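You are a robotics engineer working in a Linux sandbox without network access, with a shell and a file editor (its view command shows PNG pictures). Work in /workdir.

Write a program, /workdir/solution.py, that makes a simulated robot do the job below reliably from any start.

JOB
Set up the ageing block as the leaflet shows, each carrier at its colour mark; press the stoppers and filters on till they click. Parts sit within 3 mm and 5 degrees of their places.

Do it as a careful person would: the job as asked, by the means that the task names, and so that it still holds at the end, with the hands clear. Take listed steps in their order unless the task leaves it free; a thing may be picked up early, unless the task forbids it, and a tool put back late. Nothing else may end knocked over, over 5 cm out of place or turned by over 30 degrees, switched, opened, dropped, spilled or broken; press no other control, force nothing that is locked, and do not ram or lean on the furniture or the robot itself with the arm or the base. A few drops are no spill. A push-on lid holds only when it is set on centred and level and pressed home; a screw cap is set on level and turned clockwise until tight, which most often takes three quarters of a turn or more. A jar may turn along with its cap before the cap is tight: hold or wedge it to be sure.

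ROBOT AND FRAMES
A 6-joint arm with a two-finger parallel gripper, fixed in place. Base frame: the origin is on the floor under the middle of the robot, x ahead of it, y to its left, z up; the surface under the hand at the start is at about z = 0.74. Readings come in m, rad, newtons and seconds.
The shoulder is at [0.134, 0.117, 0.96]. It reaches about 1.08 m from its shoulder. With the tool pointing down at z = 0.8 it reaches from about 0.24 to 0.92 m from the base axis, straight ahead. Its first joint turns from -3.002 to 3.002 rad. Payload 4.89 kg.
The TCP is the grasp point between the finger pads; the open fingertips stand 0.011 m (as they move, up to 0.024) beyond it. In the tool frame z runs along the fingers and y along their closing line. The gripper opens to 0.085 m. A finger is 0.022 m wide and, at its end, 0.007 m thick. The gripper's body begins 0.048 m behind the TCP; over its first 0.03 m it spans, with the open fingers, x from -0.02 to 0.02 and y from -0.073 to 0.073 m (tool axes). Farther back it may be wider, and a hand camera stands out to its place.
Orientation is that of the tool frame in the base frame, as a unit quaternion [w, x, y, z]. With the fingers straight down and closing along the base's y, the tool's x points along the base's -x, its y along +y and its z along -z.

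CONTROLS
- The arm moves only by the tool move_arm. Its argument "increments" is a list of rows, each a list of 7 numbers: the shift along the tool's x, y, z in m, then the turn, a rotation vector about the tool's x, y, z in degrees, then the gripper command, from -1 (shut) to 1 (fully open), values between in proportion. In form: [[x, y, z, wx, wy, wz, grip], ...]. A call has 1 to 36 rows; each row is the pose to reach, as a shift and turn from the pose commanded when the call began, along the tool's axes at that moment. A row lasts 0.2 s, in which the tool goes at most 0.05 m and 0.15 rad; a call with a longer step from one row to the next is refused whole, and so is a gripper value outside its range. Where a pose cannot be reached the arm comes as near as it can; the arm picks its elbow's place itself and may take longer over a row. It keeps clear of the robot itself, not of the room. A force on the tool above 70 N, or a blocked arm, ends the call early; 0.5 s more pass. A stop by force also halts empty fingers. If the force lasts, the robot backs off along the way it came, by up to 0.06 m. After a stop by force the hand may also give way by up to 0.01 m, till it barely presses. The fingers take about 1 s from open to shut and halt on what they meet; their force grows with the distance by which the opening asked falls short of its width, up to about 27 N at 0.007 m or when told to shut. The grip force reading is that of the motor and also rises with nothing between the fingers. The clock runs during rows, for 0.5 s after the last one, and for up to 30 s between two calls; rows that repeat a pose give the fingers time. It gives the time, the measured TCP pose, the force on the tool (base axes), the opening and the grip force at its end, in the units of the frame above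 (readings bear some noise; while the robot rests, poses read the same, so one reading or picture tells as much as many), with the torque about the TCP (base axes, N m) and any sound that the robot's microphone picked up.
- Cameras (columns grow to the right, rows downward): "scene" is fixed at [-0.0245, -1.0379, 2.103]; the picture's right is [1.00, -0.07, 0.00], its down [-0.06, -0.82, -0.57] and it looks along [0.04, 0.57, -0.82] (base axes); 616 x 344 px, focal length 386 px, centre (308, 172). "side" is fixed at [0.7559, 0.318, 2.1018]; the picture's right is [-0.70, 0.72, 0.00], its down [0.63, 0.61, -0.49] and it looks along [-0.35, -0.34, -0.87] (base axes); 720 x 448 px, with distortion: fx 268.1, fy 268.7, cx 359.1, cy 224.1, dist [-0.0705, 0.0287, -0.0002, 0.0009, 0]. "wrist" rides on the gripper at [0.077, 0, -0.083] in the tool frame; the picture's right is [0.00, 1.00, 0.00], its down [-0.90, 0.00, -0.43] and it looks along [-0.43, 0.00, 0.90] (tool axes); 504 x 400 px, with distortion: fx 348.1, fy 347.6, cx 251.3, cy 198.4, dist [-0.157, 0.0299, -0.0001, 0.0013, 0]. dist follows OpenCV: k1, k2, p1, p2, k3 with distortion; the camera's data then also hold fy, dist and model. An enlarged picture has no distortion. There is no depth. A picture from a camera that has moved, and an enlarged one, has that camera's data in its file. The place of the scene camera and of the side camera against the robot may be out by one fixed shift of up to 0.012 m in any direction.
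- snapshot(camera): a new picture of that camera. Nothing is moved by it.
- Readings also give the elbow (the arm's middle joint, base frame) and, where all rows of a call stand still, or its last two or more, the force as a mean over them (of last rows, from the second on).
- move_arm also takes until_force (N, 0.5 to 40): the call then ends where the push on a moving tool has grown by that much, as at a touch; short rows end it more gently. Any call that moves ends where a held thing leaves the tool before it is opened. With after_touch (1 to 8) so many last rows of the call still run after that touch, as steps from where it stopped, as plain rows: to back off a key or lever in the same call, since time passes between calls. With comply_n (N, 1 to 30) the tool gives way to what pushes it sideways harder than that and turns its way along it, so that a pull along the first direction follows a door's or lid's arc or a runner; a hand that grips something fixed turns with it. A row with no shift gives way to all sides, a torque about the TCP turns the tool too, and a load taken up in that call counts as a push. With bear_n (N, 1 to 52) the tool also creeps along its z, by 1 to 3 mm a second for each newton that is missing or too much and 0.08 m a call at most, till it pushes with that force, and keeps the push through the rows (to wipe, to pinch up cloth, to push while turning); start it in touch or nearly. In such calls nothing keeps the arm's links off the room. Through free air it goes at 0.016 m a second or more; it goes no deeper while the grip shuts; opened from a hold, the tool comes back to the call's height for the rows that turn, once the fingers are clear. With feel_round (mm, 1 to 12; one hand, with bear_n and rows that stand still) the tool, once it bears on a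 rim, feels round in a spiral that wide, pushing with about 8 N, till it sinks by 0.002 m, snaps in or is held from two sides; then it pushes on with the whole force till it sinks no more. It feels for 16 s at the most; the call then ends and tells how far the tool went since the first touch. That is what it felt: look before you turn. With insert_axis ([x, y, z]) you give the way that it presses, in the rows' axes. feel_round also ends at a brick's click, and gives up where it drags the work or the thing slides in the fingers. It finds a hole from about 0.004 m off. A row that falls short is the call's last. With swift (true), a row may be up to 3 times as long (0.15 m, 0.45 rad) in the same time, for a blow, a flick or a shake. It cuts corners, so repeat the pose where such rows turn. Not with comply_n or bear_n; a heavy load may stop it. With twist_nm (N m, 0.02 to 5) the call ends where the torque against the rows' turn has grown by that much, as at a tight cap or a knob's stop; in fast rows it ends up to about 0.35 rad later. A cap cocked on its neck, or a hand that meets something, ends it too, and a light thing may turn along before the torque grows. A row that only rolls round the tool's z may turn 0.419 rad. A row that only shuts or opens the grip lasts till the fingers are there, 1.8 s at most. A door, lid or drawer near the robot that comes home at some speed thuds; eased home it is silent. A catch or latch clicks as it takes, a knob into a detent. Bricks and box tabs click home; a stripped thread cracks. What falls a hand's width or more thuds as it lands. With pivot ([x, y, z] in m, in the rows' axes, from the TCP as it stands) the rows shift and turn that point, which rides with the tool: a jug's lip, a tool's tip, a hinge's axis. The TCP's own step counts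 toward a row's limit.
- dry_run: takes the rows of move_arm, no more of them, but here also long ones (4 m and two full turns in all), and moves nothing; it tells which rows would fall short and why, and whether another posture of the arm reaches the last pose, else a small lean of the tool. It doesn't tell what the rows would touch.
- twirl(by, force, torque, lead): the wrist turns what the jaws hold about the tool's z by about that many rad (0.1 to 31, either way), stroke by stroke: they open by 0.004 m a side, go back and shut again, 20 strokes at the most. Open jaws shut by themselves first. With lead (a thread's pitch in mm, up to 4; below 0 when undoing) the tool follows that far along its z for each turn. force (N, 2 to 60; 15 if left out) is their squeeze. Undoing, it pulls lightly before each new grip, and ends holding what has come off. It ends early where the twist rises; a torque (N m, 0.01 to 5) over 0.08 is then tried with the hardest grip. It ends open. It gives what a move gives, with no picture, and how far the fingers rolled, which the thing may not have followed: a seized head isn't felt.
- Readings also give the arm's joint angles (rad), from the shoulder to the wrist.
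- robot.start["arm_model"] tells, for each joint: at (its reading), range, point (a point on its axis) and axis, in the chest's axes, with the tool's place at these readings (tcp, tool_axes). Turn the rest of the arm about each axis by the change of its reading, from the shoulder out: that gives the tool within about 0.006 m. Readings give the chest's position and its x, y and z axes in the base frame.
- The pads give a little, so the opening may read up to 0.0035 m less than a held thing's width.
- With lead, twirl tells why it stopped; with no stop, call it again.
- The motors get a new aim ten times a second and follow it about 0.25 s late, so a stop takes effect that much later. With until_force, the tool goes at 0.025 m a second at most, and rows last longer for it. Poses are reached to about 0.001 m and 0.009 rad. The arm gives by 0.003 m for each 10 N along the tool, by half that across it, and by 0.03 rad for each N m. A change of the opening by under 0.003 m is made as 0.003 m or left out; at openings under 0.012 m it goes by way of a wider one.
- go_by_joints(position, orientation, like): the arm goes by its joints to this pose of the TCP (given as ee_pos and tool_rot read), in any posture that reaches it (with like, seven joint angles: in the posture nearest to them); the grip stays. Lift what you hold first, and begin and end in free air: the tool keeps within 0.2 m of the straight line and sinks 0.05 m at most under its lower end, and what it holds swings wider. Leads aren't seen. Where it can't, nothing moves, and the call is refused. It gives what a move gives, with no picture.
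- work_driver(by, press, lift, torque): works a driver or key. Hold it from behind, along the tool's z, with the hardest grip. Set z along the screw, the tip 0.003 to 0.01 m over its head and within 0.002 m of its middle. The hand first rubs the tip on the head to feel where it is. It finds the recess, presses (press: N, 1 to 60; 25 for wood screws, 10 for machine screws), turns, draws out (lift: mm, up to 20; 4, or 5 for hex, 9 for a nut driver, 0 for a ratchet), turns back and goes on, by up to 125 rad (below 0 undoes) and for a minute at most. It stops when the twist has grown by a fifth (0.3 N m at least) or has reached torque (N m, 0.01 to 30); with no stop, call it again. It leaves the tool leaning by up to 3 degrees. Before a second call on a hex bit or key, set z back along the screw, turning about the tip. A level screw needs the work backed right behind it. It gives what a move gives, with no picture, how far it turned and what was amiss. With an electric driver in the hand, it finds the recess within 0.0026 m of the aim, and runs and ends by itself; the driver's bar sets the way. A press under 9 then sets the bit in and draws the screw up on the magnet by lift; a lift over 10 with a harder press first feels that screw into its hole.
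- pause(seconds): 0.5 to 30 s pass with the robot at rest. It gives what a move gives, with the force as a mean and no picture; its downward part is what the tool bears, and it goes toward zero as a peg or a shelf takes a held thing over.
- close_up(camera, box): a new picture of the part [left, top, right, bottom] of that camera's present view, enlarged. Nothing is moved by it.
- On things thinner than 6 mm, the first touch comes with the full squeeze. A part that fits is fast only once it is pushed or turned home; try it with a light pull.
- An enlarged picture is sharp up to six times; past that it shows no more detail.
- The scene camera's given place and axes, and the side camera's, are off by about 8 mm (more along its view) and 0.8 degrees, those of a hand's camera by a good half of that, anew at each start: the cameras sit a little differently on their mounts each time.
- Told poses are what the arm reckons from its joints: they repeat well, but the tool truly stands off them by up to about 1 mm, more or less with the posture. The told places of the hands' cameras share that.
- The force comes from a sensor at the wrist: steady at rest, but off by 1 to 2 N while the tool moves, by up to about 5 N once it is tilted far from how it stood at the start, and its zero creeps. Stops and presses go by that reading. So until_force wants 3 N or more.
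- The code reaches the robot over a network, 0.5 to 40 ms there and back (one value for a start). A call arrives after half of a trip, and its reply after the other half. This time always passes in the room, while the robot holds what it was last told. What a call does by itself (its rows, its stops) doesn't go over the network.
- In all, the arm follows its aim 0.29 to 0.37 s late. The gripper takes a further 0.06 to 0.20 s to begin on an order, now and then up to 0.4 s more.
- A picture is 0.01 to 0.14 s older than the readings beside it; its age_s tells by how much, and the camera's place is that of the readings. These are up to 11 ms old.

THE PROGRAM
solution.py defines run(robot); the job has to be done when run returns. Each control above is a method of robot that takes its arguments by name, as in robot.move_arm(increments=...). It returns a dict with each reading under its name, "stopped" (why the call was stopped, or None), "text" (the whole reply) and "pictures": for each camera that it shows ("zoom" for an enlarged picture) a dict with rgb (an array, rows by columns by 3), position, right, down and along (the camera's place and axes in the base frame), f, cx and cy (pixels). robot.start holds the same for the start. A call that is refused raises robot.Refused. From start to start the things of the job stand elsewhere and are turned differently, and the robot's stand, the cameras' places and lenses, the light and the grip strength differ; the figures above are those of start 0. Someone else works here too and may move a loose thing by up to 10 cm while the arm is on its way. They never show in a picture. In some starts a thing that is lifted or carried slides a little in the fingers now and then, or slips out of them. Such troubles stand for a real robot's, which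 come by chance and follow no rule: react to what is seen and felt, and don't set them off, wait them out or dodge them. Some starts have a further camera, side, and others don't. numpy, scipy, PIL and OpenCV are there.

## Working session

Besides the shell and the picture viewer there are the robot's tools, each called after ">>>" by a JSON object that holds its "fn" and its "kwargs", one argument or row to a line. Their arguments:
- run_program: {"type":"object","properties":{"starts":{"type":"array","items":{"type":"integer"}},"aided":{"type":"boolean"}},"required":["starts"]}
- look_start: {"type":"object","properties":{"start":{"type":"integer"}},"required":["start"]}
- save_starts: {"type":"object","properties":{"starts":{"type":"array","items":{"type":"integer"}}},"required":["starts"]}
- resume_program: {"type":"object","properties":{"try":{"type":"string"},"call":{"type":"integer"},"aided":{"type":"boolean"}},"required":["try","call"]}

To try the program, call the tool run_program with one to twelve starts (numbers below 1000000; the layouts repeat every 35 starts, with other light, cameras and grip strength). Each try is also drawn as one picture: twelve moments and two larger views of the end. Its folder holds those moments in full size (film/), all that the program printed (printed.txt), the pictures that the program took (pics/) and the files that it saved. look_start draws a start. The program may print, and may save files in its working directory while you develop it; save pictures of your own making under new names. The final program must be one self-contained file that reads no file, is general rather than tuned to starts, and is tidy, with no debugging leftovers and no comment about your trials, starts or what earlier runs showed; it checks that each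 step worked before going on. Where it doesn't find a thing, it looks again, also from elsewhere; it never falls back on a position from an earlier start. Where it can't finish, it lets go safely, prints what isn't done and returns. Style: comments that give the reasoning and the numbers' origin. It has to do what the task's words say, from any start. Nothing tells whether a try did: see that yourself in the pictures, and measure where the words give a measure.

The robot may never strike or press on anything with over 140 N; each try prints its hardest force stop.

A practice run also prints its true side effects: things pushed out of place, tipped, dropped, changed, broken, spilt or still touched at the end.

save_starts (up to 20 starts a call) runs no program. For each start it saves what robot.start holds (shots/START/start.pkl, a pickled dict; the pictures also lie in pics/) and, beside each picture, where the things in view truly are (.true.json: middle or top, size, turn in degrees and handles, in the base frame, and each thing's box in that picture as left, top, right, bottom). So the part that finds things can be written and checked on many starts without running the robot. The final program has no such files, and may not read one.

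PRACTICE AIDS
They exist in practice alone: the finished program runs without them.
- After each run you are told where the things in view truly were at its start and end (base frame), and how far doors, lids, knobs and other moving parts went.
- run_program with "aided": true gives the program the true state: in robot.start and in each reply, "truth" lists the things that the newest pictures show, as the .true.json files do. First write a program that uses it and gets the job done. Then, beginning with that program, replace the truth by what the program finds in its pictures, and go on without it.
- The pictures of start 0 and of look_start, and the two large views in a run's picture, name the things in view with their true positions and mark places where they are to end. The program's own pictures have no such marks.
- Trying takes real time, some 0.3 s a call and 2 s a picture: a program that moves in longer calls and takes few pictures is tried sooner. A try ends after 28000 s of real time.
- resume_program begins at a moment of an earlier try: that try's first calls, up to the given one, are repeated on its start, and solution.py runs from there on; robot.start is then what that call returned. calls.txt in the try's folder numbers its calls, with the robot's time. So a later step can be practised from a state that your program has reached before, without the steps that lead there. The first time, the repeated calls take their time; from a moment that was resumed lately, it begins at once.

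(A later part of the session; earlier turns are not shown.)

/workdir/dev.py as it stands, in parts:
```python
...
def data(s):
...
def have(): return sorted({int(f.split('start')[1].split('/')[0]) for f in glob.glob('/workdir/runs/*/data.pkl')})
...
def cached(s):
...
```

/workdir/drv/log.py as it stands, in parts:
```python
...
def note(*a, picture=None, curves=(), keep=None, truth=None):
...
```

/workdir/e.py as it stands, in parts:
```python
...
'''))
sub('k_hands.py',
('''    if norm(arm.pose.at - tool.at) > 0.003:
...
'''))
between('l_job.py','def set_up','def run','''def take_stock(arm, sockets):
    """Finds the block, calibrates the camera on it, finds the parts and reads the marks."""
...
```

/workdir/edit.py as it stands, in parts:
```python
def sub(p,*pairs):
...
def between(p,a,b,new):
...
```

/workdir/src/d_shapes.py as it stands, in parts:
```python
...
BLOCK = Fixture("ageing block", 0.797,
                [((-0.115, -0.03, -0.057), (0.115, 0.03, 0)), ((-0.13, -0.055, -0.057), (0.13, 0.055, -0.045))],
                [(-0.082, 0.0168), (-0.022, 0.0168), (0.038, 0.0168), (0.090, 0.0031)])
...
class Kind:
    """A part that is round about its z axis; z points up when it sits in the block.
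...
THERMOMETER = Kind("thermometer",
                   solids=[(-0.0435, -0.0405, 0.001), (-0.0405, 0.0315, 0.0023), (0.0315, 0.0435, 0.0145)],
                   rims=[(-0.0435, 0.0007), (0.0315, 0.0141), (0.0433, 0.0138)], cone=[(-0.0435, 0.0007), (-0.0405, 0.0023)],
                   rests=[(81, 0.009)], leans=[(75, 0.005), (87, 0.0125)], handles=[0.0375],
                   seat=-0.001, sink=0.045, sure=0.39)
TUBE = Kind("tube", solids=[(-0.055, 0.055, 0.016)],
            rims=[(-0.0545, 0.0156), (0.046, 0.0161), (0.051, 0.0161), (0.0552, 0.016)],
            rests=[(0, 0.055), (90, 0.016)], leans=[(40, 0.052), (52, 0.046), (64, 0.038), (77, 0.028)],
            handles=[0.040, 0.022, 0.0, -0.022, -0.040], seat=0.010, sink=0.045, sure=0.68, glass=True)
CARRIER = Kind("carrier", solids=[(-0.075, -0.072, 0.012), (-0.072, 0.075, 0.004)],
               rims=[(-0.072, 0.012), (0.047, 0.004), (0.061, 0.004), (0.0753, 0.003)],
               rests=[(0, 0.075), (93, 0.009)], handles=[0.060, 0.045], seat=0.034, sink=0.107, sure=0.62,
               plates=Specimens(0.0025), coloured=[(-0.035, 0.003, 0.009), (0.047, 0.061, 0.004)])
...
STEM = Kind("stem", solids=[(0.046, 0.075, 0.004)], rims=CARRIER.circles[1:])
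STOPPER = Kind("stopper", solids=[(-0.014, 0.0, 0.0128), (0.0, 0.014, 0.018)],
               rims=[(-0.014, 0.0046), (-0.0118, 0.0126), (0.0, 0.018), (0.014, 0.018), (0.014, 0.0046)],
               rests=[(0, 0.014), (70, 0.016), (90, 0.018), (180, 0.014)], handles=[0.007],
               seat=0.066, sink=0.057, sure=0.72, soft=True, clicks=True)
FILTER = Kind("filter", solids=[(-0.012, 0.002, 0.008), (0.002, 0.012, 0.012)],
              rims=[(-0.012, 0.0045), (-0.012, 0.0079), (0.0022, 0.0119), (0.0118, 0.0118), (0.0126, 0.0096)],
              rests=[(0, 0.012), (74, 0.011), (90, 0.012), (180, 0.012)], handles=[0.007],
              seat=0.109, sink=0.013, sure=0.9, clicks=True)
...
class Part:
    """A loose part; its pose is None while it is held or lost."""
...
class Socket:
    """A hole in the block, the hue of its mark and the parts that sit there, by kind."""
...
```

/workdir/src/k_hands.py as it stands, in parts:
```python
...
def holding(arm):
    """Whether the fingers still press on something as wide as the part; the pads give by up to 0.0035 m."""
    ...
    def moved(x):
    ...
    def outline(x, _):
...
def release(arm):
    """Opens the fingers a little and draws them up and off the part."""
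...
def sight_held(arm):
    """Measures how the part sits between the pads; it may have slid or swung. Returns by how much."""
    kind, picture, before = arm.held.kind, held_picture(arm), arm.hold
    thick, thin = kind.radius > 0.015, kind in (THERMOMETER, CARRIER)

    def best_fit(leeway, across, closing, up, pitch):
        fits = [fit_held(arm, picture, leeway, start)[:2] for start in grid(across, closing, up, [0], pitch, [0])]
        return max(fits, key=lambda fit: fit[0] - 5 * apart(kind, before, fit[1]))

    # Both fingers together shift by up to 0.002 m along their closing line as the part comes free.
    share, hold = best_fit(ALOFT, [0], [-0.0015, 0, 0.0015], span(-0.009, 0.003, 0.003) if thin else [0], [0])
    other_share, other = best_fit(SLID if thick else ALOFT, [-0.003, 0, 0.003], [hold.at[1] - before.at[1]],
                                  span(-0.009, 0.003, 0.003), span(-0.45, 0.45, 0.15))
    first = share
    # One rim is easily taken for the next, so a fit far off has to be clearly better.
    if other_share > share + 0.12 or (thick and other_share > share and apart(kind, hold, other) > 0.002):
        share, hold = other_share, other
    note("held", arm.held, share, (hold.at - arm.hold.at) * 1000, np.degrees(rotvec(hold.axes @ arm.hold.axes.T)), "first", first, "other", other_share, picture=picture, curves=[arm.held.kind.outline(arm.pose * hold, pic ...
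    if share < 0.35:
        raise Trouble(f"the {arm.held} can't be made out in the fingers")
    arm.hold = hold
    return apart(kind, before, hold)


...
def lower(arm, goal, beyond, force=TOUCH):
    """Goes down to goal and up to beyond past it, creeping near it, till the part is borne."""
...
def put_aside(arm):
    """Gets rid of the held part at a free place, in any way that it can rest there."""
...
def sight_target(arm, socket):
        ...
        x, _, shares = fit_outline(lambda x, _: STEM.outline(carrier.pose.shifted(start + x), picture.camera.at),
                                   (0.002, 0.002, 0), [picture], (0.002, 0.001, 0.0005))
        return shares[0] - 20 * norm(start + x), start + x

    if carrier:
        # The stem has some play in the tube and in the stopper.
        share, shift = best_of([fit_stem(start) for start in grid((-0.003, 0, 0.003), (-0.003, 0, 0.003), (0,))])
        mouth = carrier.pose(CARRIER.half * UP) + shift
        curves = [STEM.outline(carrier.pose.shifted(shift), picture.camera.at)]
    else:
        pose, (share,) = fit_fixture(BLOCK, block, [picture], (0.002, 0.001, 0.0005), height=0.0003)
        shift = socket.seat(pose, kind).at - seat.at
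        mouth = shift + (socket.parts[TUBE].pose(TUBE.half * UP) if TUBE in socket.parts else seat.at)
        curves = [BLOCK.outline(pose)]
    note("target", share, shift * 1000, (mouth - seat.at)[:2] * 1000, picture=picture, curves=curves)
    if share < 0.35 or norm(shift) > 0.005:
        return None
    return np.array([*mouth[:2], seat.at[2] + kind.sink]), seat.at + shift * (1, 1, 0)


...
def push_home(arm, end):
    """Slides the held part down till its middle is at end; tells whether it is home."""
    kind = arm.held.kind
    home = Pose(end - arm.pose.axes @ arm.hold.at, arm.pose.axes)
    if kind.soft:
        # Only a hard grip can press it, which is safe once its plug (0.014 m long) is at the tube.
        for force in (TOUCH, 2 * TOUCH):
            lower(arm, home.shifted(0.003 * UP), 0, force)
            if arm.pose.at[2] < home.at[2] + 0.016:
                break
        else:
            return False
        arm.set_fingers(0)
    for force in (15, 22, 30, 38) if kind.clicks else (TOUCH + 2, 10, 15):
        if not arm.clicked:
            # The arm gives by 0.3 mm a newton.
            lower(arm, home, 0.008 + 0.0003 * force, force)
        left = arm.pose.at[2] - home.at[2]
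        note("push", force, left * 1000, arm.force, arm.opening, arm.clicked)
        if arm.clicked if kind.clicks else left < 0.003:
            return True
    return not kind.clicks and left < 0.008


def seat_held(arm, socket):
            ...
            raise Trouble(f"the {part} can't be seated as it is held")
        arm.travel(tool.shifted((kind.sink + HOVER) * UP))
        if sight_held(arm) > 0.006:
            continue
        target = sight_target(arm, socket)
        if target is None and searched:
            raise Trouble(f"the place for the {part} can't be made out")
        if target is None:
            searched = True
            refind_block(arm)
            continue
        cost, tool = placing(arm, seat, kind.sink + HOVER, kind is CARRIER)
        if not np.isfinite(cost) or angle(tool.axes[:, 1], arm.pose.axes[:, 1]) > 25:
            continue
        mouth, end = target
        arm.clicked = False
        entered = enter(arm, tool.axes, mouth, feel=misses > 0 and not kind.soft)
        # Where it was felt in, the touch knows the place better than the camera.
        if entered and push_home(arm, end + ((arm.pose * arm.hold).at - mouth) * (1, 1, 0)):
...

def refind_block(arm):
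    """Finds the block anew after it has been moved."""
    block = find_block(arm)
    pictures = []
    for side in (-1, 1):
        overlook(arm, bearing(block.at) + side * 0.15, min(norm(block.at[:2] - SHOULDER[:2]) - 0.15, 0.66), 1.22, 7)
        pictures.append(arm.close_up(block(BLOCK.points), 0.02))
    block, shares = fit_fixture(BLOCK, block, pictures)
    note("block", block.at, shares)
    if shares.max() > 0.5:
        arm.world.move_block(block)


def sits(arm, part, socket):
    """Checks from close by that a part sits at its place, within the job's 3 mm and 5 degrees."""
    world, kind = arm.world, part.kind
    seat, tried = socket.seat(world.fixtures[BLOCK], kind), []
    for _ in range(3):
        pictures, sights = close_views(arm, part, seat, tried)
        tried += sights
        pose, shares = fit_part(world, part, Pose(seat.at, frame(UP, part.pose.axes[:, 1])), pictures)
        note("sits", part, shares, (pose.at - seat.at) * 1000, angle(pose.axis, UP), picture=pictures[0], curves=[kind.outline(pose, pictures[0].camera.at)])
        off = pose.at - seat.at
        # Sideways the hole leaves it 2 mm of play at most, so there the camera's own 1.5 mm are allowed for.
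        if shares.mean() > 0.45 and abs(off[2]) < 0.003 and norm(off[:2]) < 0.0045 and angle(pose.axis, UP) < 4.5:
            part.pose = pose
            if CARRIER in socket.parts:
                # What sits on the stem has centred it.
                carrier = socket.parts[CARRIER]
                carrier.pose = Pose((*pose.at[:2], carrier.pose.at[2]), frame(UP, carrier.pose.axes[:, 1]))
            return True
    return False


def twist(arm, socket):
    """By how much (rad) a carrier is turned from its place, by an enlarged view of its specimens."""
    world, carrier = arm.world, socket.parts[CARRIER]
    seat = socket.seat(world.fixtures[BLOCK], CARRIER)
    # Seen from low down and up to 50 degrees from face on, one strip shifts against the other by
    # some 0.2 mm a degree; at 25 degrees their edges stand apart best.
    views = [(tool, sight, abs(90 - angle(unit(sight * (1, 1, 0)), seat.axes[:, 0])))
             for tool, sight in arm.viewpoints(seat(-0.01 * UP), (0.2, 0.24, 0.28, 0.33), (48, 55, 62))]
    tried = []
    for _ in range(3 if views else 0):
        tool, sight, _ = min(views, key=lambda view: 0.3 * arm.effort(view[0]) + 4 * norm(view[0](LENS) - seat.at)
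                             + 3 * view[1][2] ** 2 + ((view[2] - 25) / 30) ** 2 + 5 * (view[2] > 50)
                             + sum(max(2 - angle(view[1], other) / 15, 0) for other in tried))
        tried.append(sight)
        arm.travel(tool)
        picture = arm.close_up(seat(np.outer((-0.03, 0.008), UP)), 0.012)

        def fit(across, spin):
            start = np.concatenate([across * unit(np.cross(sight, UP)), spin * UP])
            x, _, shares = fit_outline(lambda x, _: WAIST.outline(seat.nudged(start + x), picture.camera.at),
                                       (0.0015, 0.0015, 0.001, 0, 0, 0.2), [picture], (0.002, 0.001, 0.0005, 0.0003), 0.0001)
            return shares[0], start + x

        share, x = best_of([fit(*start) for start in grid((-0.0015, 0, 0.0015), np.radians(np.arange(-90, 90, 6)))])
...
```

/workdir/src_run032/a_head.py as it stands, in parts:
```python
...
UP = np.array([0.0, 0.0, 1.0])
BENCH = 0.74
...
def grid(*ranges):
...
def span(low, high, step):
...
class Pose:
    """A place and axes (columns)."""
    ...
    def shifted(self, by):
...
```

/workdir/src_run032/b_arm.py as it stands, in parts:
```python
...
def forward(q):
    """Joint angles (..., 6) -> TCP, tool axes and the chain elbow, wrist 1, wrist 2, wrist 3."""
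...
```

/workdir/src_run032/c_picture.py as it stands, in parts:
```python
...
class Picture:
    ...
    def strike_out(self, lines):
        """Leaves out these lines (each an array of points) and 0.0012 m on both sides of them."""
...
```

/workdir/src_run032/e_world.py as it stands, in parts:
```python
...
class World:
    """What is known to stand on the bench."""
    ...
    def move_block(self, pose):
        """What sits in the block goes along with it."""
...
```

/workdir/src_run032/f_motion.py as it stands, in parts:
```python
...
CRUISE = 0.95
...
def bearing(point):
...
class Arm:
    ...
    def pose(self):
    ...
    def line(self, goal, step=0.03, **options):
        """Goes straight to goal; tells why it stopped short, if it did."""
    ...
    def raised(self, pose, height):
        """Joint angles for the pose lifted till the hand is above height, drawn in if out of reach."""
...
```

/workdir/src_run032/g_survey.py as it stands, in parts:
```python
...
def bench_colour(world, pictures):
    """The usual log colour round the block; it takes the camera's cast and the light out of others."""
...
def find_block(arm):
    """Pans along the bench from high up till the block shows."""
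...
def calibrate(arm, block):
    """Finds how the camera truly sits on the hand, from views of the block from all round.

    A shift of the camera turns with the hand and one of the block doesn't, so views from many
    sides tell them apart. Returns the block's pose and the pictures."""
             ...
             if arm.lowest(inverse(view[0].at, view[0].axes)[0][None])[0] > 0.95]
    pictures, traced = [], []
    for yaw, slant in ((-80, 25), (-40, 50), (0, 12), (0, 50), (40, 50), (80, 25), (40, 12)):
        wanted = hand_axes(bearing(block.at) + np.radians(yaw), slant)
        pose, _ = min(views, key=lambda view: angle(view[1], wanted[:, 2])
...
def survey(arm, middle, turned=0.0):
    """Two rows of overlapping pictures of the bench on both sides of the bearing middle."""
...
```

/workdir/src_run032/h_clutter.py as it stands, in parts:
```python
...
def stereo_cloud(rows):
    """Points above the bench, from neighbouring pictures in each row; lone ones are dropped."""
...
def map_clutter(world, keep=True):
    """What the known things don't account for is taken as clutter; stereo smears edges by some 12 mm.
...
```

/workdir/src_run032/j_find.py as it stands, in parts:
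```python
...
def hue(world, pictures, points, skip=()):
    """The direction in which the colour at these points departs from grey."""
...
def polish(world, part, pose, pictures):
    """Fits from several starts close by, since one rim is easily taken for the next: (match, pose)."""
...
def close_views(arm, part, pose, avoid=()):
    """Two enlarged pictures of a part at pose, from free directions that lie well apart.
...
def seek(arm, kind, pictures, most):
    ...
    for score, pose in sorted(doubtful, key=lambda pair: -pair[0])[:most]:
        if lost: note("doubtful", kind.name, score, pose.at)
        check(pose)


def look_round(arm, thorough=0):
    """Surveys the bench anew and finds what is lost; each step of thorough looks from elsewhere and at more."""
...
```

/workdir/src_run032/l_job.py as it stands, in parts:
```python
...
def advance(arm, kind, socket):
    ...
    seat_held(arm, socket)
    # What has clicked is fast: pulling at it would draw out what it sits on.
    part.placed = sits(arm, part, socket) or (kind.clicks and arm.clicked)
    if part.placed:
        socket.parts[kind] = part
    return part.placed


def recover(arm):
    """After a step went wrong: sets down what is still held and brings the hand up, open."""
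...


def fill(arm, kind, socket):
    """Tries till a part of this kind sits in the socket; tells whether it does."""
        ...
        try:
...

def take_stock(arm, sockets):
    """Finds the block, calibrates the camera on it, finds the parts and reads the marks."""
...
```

View /workdir/pics/m.png

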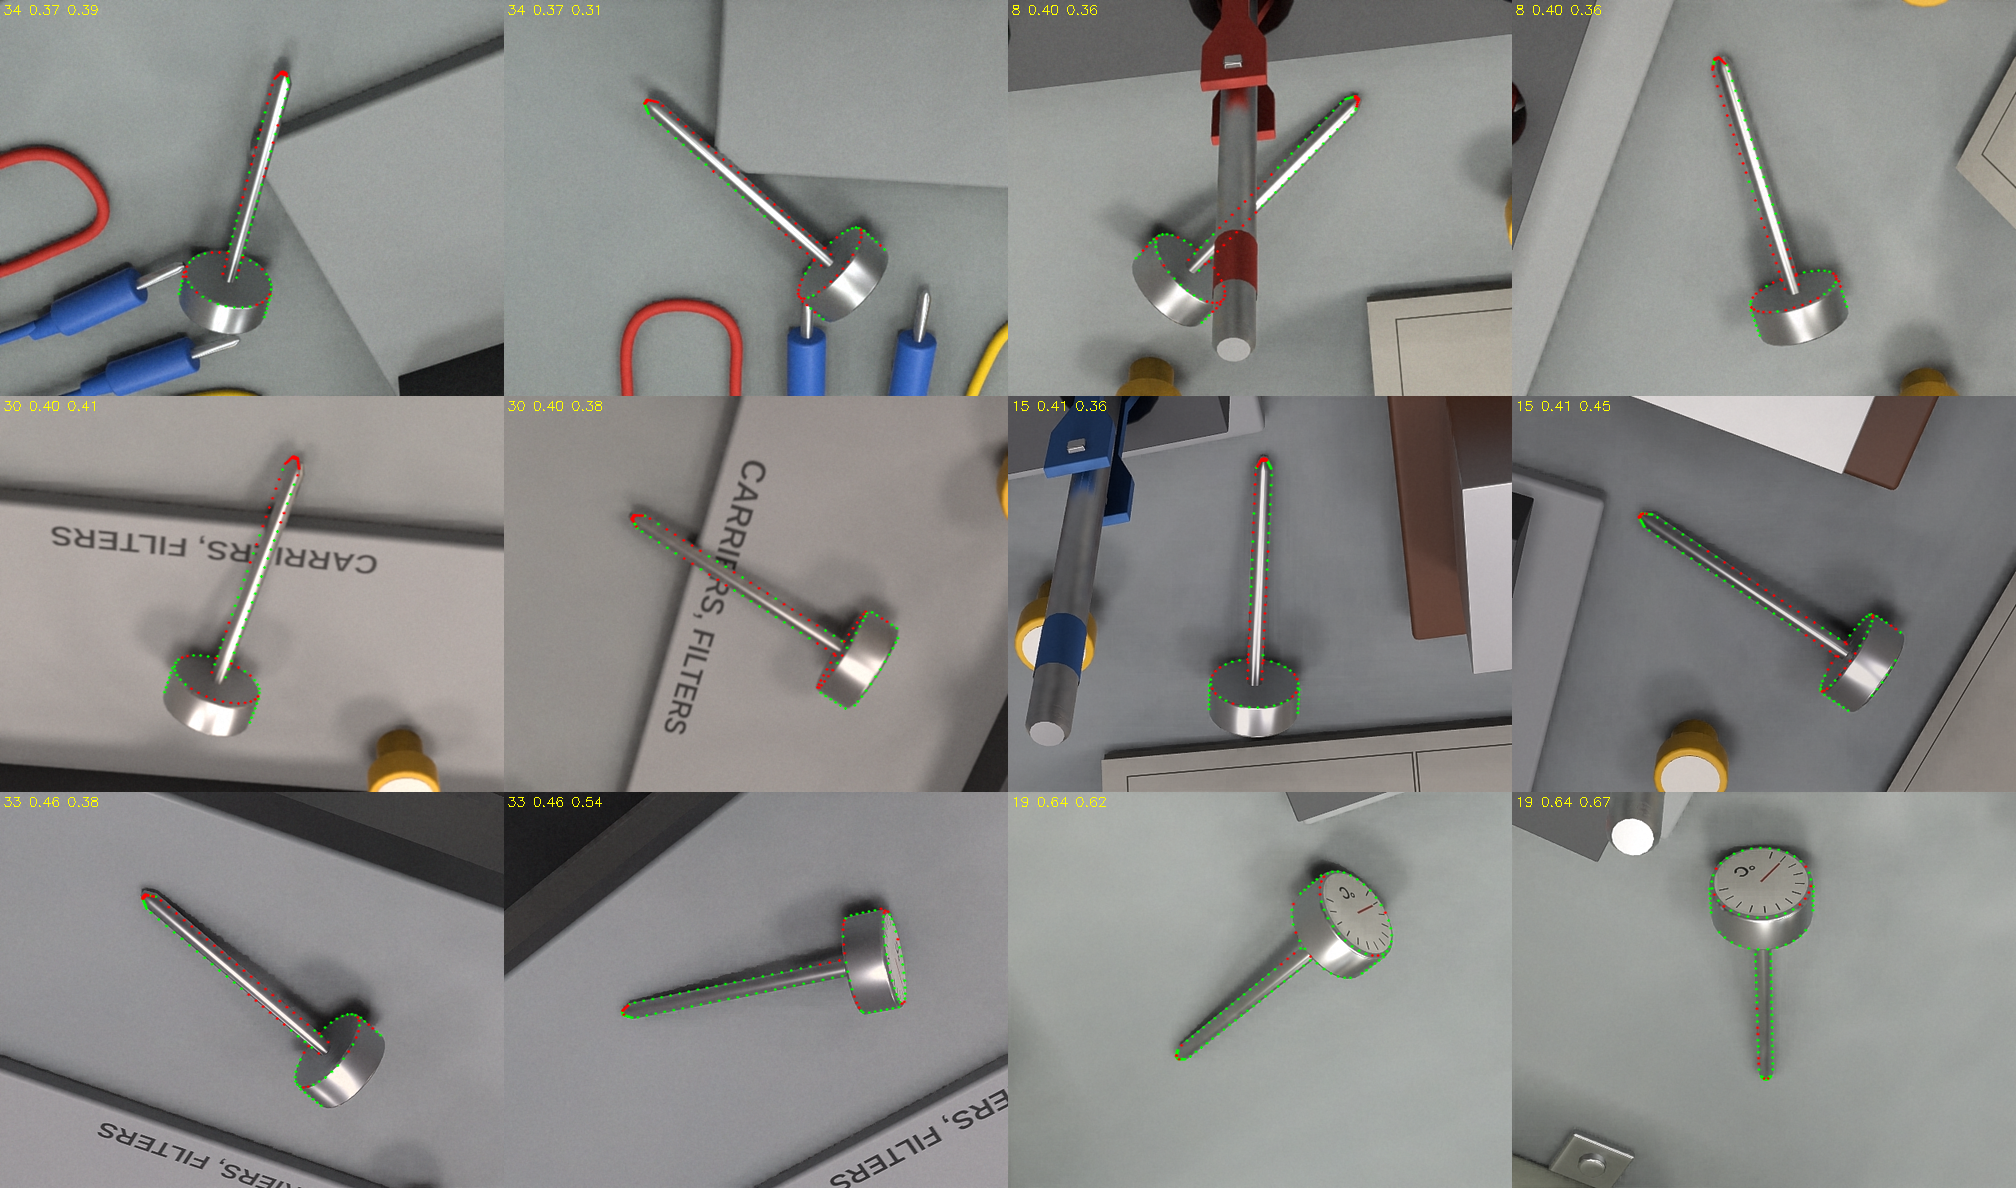

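```bash
cd /workdir; cat > t_th3.py <<'E'
from dev import *
import dev
def therm(r,r1,r2,z2=0.0433):
    return Kind("thermometer",solids=[(-0.0435, -0.0405, 0.001), (-0.0405, 0.0315, r), (0.0315, 0.0435, 0.0145)],
                   rims=[(-0.0435, .0007), (0.0315, r1), (z2, r2)], cone=[(-0.0435, .0007), (-0.0405, r)],
                   rests=[(81, 0.009)], leans=[(75, 0.005), (87, 0.0125)], handles=[0.0375],seat=-0.001, sink=0.045, sure=0.39)
ks=[therm(.0023,.0141,.0138),therm(.0023,.0143,.0143),therm(.0023,.0145,.0145,.043),therm(.0023,.0143,.0143,.0427),therm(.0025,.0143,.0143,.043)]
T0=THERMOMETER
for s in have()[int(sys.argv[1])::2]:
    dev.THERMOMETER=T0
    D=data(s); w,_=cached(s); pics=D['far']+D['near']; w.bench_colour=bench_colour(w,pics)
    P=[p for t,p in D['close'] if t['name']=='dial thermometer'][0]; part=[p for p in w.parts if p.kind is T0][0]; true=part.pose
    for p in pics+P: w.strike_out(p)
    row=[]
    for k in ks:
        part.kind=k; dev.THERMOMETER=k
        part.pose=true; sc,pose=polish(w,part,true,P); row.append(sc)
    print(s,*np.round(row,3),flush=True)
E
export OMP_NUM_THREADS=1 OPENBLAS_NUM_THREADS=1; (python3 t_th3.py 0 > o0 & python3 t_th3.py 1 > o1; wait); cat o0 o1 | python3 -c "
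import sys,numpy as np
a=np.loadtxt(sys.stdin); print(a[:,1:].mean(0).round(3)); print(np.sort(a[:,1:],0)[:6])"
```

```text
[0.519 0.522 0.516 0.52  0.522]
[[0.374 0.413 0.41  0.407 0.402]
 [0.402 0.419 0.422 0.423 0.418]
 [0.405 0.428 0.436 0.44  0.425]
 [0.409 0.439 0.439 0.442 0.455]
 [0.453 0.471 0.44  0.46  0.464]
 [0.456 0.473 0.461 0.471 0.464]]
```

```bash
cd /workdir; python3 - <<'E'
from edit import *
sub('d_shapes.py',("(0.0315, 0.0141), (0.0433, 0.0138)]","(0.0315, 0.0143), (0.0433, 0.0143)]"))
sub('k_hands.py',
("    first = share\n","    first = share  # dbg\n"),
("        curves = [STEM.outline(carrier.pose.shifted(shift), picture.camera.at)]\n","        curves = [STEM.outline(carrier.pose.shifted(shift), picture.camera.at)]  # dbg\n"),
("        curves = [BLOCK.outline(pose)]\n","        curves = [BLOCK.outline(pose)]  # dbg\n"),
("""        mouth = shift + (socket.parts[TUBE].pose(TUBE.half * UP) if TUBE in socket.parts else seat.at)
""","""        # A tube may lean a little in its bore.
        lean = socket.parts[TUBE].pose.axis * (TUBE.seat + TUBE.half) if TUBE in socket.parts else 0
        mouth = seat.at + shift + lean
"""),
("""    return not kind.clicks and left < 0.008
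""","""    # It may have slid down between the pads unseen. So deep in, it can be let go and looked at.
    return not kind.clicks and left < 0.02
"""),
("""    seat, tried = socket.seat(world.fixtures[BLOCK], kind), []
    for _ in range(3):
        pictures, sights = close_views(arm, part, seat, tried)
""","""    tried = []
    for attempt in range(3):
        if attempt == 2:
            # The block is not fixed, and may have been pushed along.
            refind_block(arm)
        seat = socket.seat(world.fixtures[BLOCK], kind)
        pictures, sights = close_views(arm, part, seat, tried)
"""))
sub('j_find.py',("        if lost: note(\"doubtful\", kind.name, score, pose.at)\n","        if lost: note(\"doubtful\", kind.name, score, pose.at)  # dbg\n"))
sub('g_survey.py',("""    pictures, traced = [], []
    for yaw, slant in ((-80, 25), (-40, 50), (0, 12), (0, 50), (40, 50), (80, 25), (40, 12)):
""","""    pictures, traced = [], []
    for yaw, slant in ((-80, 25), (-40, 50), (0, 12), (0, 50), (40, 50), (80, 25), (40, 12)) if views else ():
"""))
between('l_job.py',"def recover(arm):","def fill(",'''def hand_up(arm):
    arm.line(Pose(*forward(arm.raised(arm.pose, CRUISE))[:2]), until_force=15)


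def recover(arm):
    """After a step went wrong: sets down what is still held and brings the hand up."""
    for _ in range(2):
        try:
            if holding(arm):
                put_aside(arm)
        except Trouble:
            hand_up(arm)
    if holding(arm):
        # With no way to a free place, it is lowered where it is till it touches.
        lower(arm, arm.pose.shifted((BENCH - arm.pose.at[2]) * UP), 0)
        release(arm)
    arm.held = None
    hand_up(arm)


''')
E
tail -32 src/l_job.py; cat edit.py
```

```text
    """Finds the block, calibrates the camera on it, finds the parts and reads the marks."""
    world = arm.world
    world.move_block(find_block(arm))
    # Till the camera is calibrated, a first survey only serves to keep the arm off tall things.
    world.cloud = stereo_cloud(survey(arm, bearing(world.fixtures[BLOCK].at)))
    map_clutter(world)
    block, pictures = calibrate(arm, world.fixtures[BLOCK])
    world.move_block(block)
    pictures += look_round(arm)
    for socket in sockets:
        # The marks are on the front of the block's base, in line with the bores.
        mark = grid(socket.x + span(-0.008, 0.008, 0.004), (-0.046, -0.043, -0.040), (-0.045,))
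        socket.hue = hue(world, pictures, world.fixtures[BLOCK](mark))


def run(robot):
    world = World()
    arm = Arm(robot, world)
    *bores, hole = [Socket(name, x) for name, x in zip(("bore 1", "bore 2", "bore 3", "the small hole"), BLOCK.holes[:, 0])]
    # The leaflet's order.
    steps = [(THERMOMETER, hole)] + [(kind, bore) for kind in (TUBE, CARRIER, STOPPER, FILTER) for bore in bores]
    world.parts = [Part(kind) for kind, _ in steps]
    try:
        take_stock(arm, bores)
        for kind, socket in list(steps):
            # A part can only go onto the one before it.
            if all(other is not socket for _, other in steps[:steps.index((kind, socket))]) and fill(arm, kind, socket):
                steps.remove((kind, socket))
        recover(arm)
    except Trouble as trouble:
        print(f"stopped: {trouble}")
    print("Not done: " + ", ".join(f"{kind.name} in {socket.name}" for kind, socket in steps) if steps else "All is set up.")
def sub(p,*pairs):
    p='/workdir/src/'+p if '/' not in p else p
    s=open(p).read()
    for a,b in pairs:
        assert s.count(a)==1,(p,a,s.count(a))
        s=s.replace(a,b)
    open(p,'w').write(s)
def between(p,a,b,new):
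    p='/workdir/src/'+p if '/' not in p else p
    s=open(p).read(); i=s.index(a); j=s.index(b,i) if b else len(s)
    open(p,'w').write(s[:i]+new+s[j:])
```

```bash
cd /workdir; python3 - <<'E'
from edit import *
sub('k_hands.py',
("""def refind_block(arm):
    \"\"\"Finds the block anew after it has been moved.\"\"\"
    block = find_block(arm)
""","""def refit_block(arm, block):
    \"\"\"Measures the block anew from above, near this pose.\"\"\"
"""),
("""            searched = True
            refind_block(arm)
""","""            searched = True
            refit_block(arm, find_block(arm))
"""),
("            refind_block(arm)\n        seat =","            refit_block(arm, world.fixtures[BLOCK])\n        seat ="))
sub('l_job.py',("""    # What has clicked is fast: pulling at it would draw out what it sits on.
    part.placed = sits(arm, part, socket) or (kind.clicks and arm.clicked)
    if part.placed:
        socket.parts[kind] = part
    return part.placed
""","""    # What has clicked stays in any case: pulling at it would draw out what it sits on.
    if kind.clicks or sits(arm, part, socket):
        part.placed, socket.parts[kind] = True, part
    if kind.clicks and not sits(arm, part, socket):
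        print(f"the {part} in {socket.name} has clicked, but isn't seen to sit squarely")
    return part.placed
"""))
between('l_job.py',"def take_stock(",None,'''def take_stock(arm, bores):
    """Finds the block, calibrates the camera on it, finds the parts and reads the marks."""
    world = arm.world
    world.move_block(find_block(arm))
    # Till the camera is calibrated, a first survey only serves to keep the arm off tall things.
    world.cloud = stereo_cloud(survey(arm, bearing(world.fixtures[BLOCK].at)))
    map_clutter(world)
    block, pictures = calibrate(arm, world.fixtures[BLOCK])
    world.move_block(block)
    pictures += look_round(arm)
    for bore in bores:
        # The marks are on the front of the block's base, in line with the bores.
        mark = grid(bore.x + span(-0.008, 0.008, 0.004), (-0.046, -0.043, -0.040), (-0.045,))
        bore.hue = hue(world, pictures, world.fixtures[BLOCK](mark))


def work_through(arm, steps):
    """Takes the steps in their order; one that fails holds up only those that build on it."""
    held_up = []
    for kind, socket in steps:
        if socket not in held_up and kind not in socket.parts and not fill(arm, kind, socket):
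            held_up.append(socket)


def run(robot):
    arm = Arm(robot, World())
    names = "bore 1", "bore 2", "bore 3", "the small hole"
    *bores, hole = [Socket(name, x) for name, x in zip(names, BLOCK.holes[:, 0])]
    # The leaflet's order.
    steps = [(THERMOMETER, hole)] + [(kind, bore) for kind in (TUBE, CARRIER, STOPPER, FILTER) for bore in bores]
    arm.world.parts = [Part(kind) for kind, _ in steps]
    # What is left after one round gets another, since the bench is clearer by then.
    for _ in range(3):
        try:
            if bores[0].hue is None:
                take_stock(arm, bores)
            work_through(arm, steps)
            recover(arm)
        except Trouble as trouble:
            print(f"interrupted: {trouble}")
    left = [f"{kind.name} in {socket.name}" for kind, socket in steps if kind not in socket.parts]
    print("Not done: " + ", ".join(left) if left else "All is set up.")
''')
E
```

```text
(no output)
```

```bash
cd /workdir; python3 - <<'E'
from edit import *
between('l_job.py',"def work_through(",None,'''def work_through(arm, steps):
    """Takes the steps in their order; one that fails holds up only those that build on it."""
    held_up = []
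    for kind, socket in steps:
        if socket not in held_up and not fill(arm, kind, socket):
            held_up.append(socket)


def run(robot):
    arm = Arm(robot, World())
    names = "bore 1", "bore 2", "bore 3", "the small hole"
    *bores, hole = [Socket(name, x) for name, x in zip(names, BLOCK.holes[:, 0])]
    # The leaflet's order.
    steps = [(THERMOMETER, hole)] + [(kind, bore) for kind in (TUBE, CARRIER, STOPPER, FILTER) for bore in bores]
    arm.world.parts = [Part(kind) for kind, _ in steps]
    # What is left after one round gets a second, since the bench is clearer by then.
    for _ in range(2):
        try:
            if bores[0].hue is None:
                take_stock(arm, bores)
            work_through(arm, steps)
            recover(arm)
        except Trouble as trouble:
            print(f"interrupted: {trouble}")
        steps = [(kind, socket) for kind, socket in steps if kind not in socket.parts]
        if not steps:
            print("All is set up.")
            return
    print("Not done: " + ", ".join(f"{kind.name} in {socket.name}" for kind, socket in steps))
''')
E
cat > build.sh <<'E'
#!/bin/sh
# build.sh [driver]: solution.py = src/*.py + a practice driver, or without one the final program (notes stripped)
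if [ -n "$1" ]; then cat src/*.py $1 > solution.py; else cat src/*.py | grep -v -e '^ *note(' -e '# dbg$' > solution.py; fi
python3 -m py_compile solution.py
E
./build.sh && awk 'length>120{print FNR": "length": "$0}' solution.py; grep -n "note\b" solution.py; ./build.sh drv/log.py
```

```text
424: 122:         self.name, self.solids, self.rests, self.leans, self.handles = name, np.array(solids), rests, list(leans), handles
441: 128:                                + [circle((0, 0, z), r, 6)[0] for low, high, r in coloured for z in (low - 0.005, high + 0.005)])
500: 124:         self.points, self.tangents = joined([polyline([(x, y, z) for x, z in line], step) for y in (-self.SIDE, self.SIDE)])
520: 125:                    rims=[(-0.0435, 0.0007), (0.0315, 0.0143), (0.0433, 0.0143)], cone=[(-0.0435, 0.0007), (-0.0405, 0.0023)],
918: 122:         pixels = plane * (1 + lens["dist"][0] * (plane ** 2).sum(1, keepdims=True)) * lens["f"] + (lens["cx"], lens["cy"])
1040: 132:     colour, shown = Chart(block.at - 0.05 * level(bearing(block.at)), bearing(block.at), (0.3, 0.7), 0.005).colours(pictures, BENCH)
1242: 121:     low, high, backs = (-kind.half, kind.half, (0.004, 0.008)) if kind.half < 0.02 else (*kind.solids[-1, :2], (-0.004,))
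1351: 122:     spots = np.array([(x, y, BENCH) for x, y in grid(*[span(a, b, 0.015) for a, b in zip(corners.min(0), corners.max(0))])
1522: 122:         rough = [rough_match(world, kind, pose, shifts, views[:3]) for pose, shifts in stances(kind, place, floor, lying)]
1578: 121:         costs.append(4 * hidden + 8 * end_on + stale + 4 * norm(tool(LENS) - pose.at) + abs(angle(sight, -UP) - 35) / 50)
1893: 131:         picture = arm.close_up(block(grid(np.clip(socket.x + np.array([-0.06, 0.06]), -0.115, 0.115), (-0.03, 0.03), (0,))), 0.008)
1895: 121:         picture.cover((arm.pose * arm.hold)(np.vstack([circle((0, 0, z), radius + 0.0005, 16)[0] for z in (low, high)])))
1925: 121:     if not (arm.line(inside, step=CREEP, until_force=TOUCH + 2) and arm.line(inside, step=CREEP / 3, until_force=TOUCH)):
2060: 125:                                        (0.0015, 0.0015, 0.001, 0, 0, 0.2), [picture], (0.002, 0.001, 0.0005, 0.0003), 0.0001)
2094: 121:     return [part for part in world.loose() if part.kind is kind and (kind is not CARRIER or part.hue @ socket.hue > 0.7)]
```

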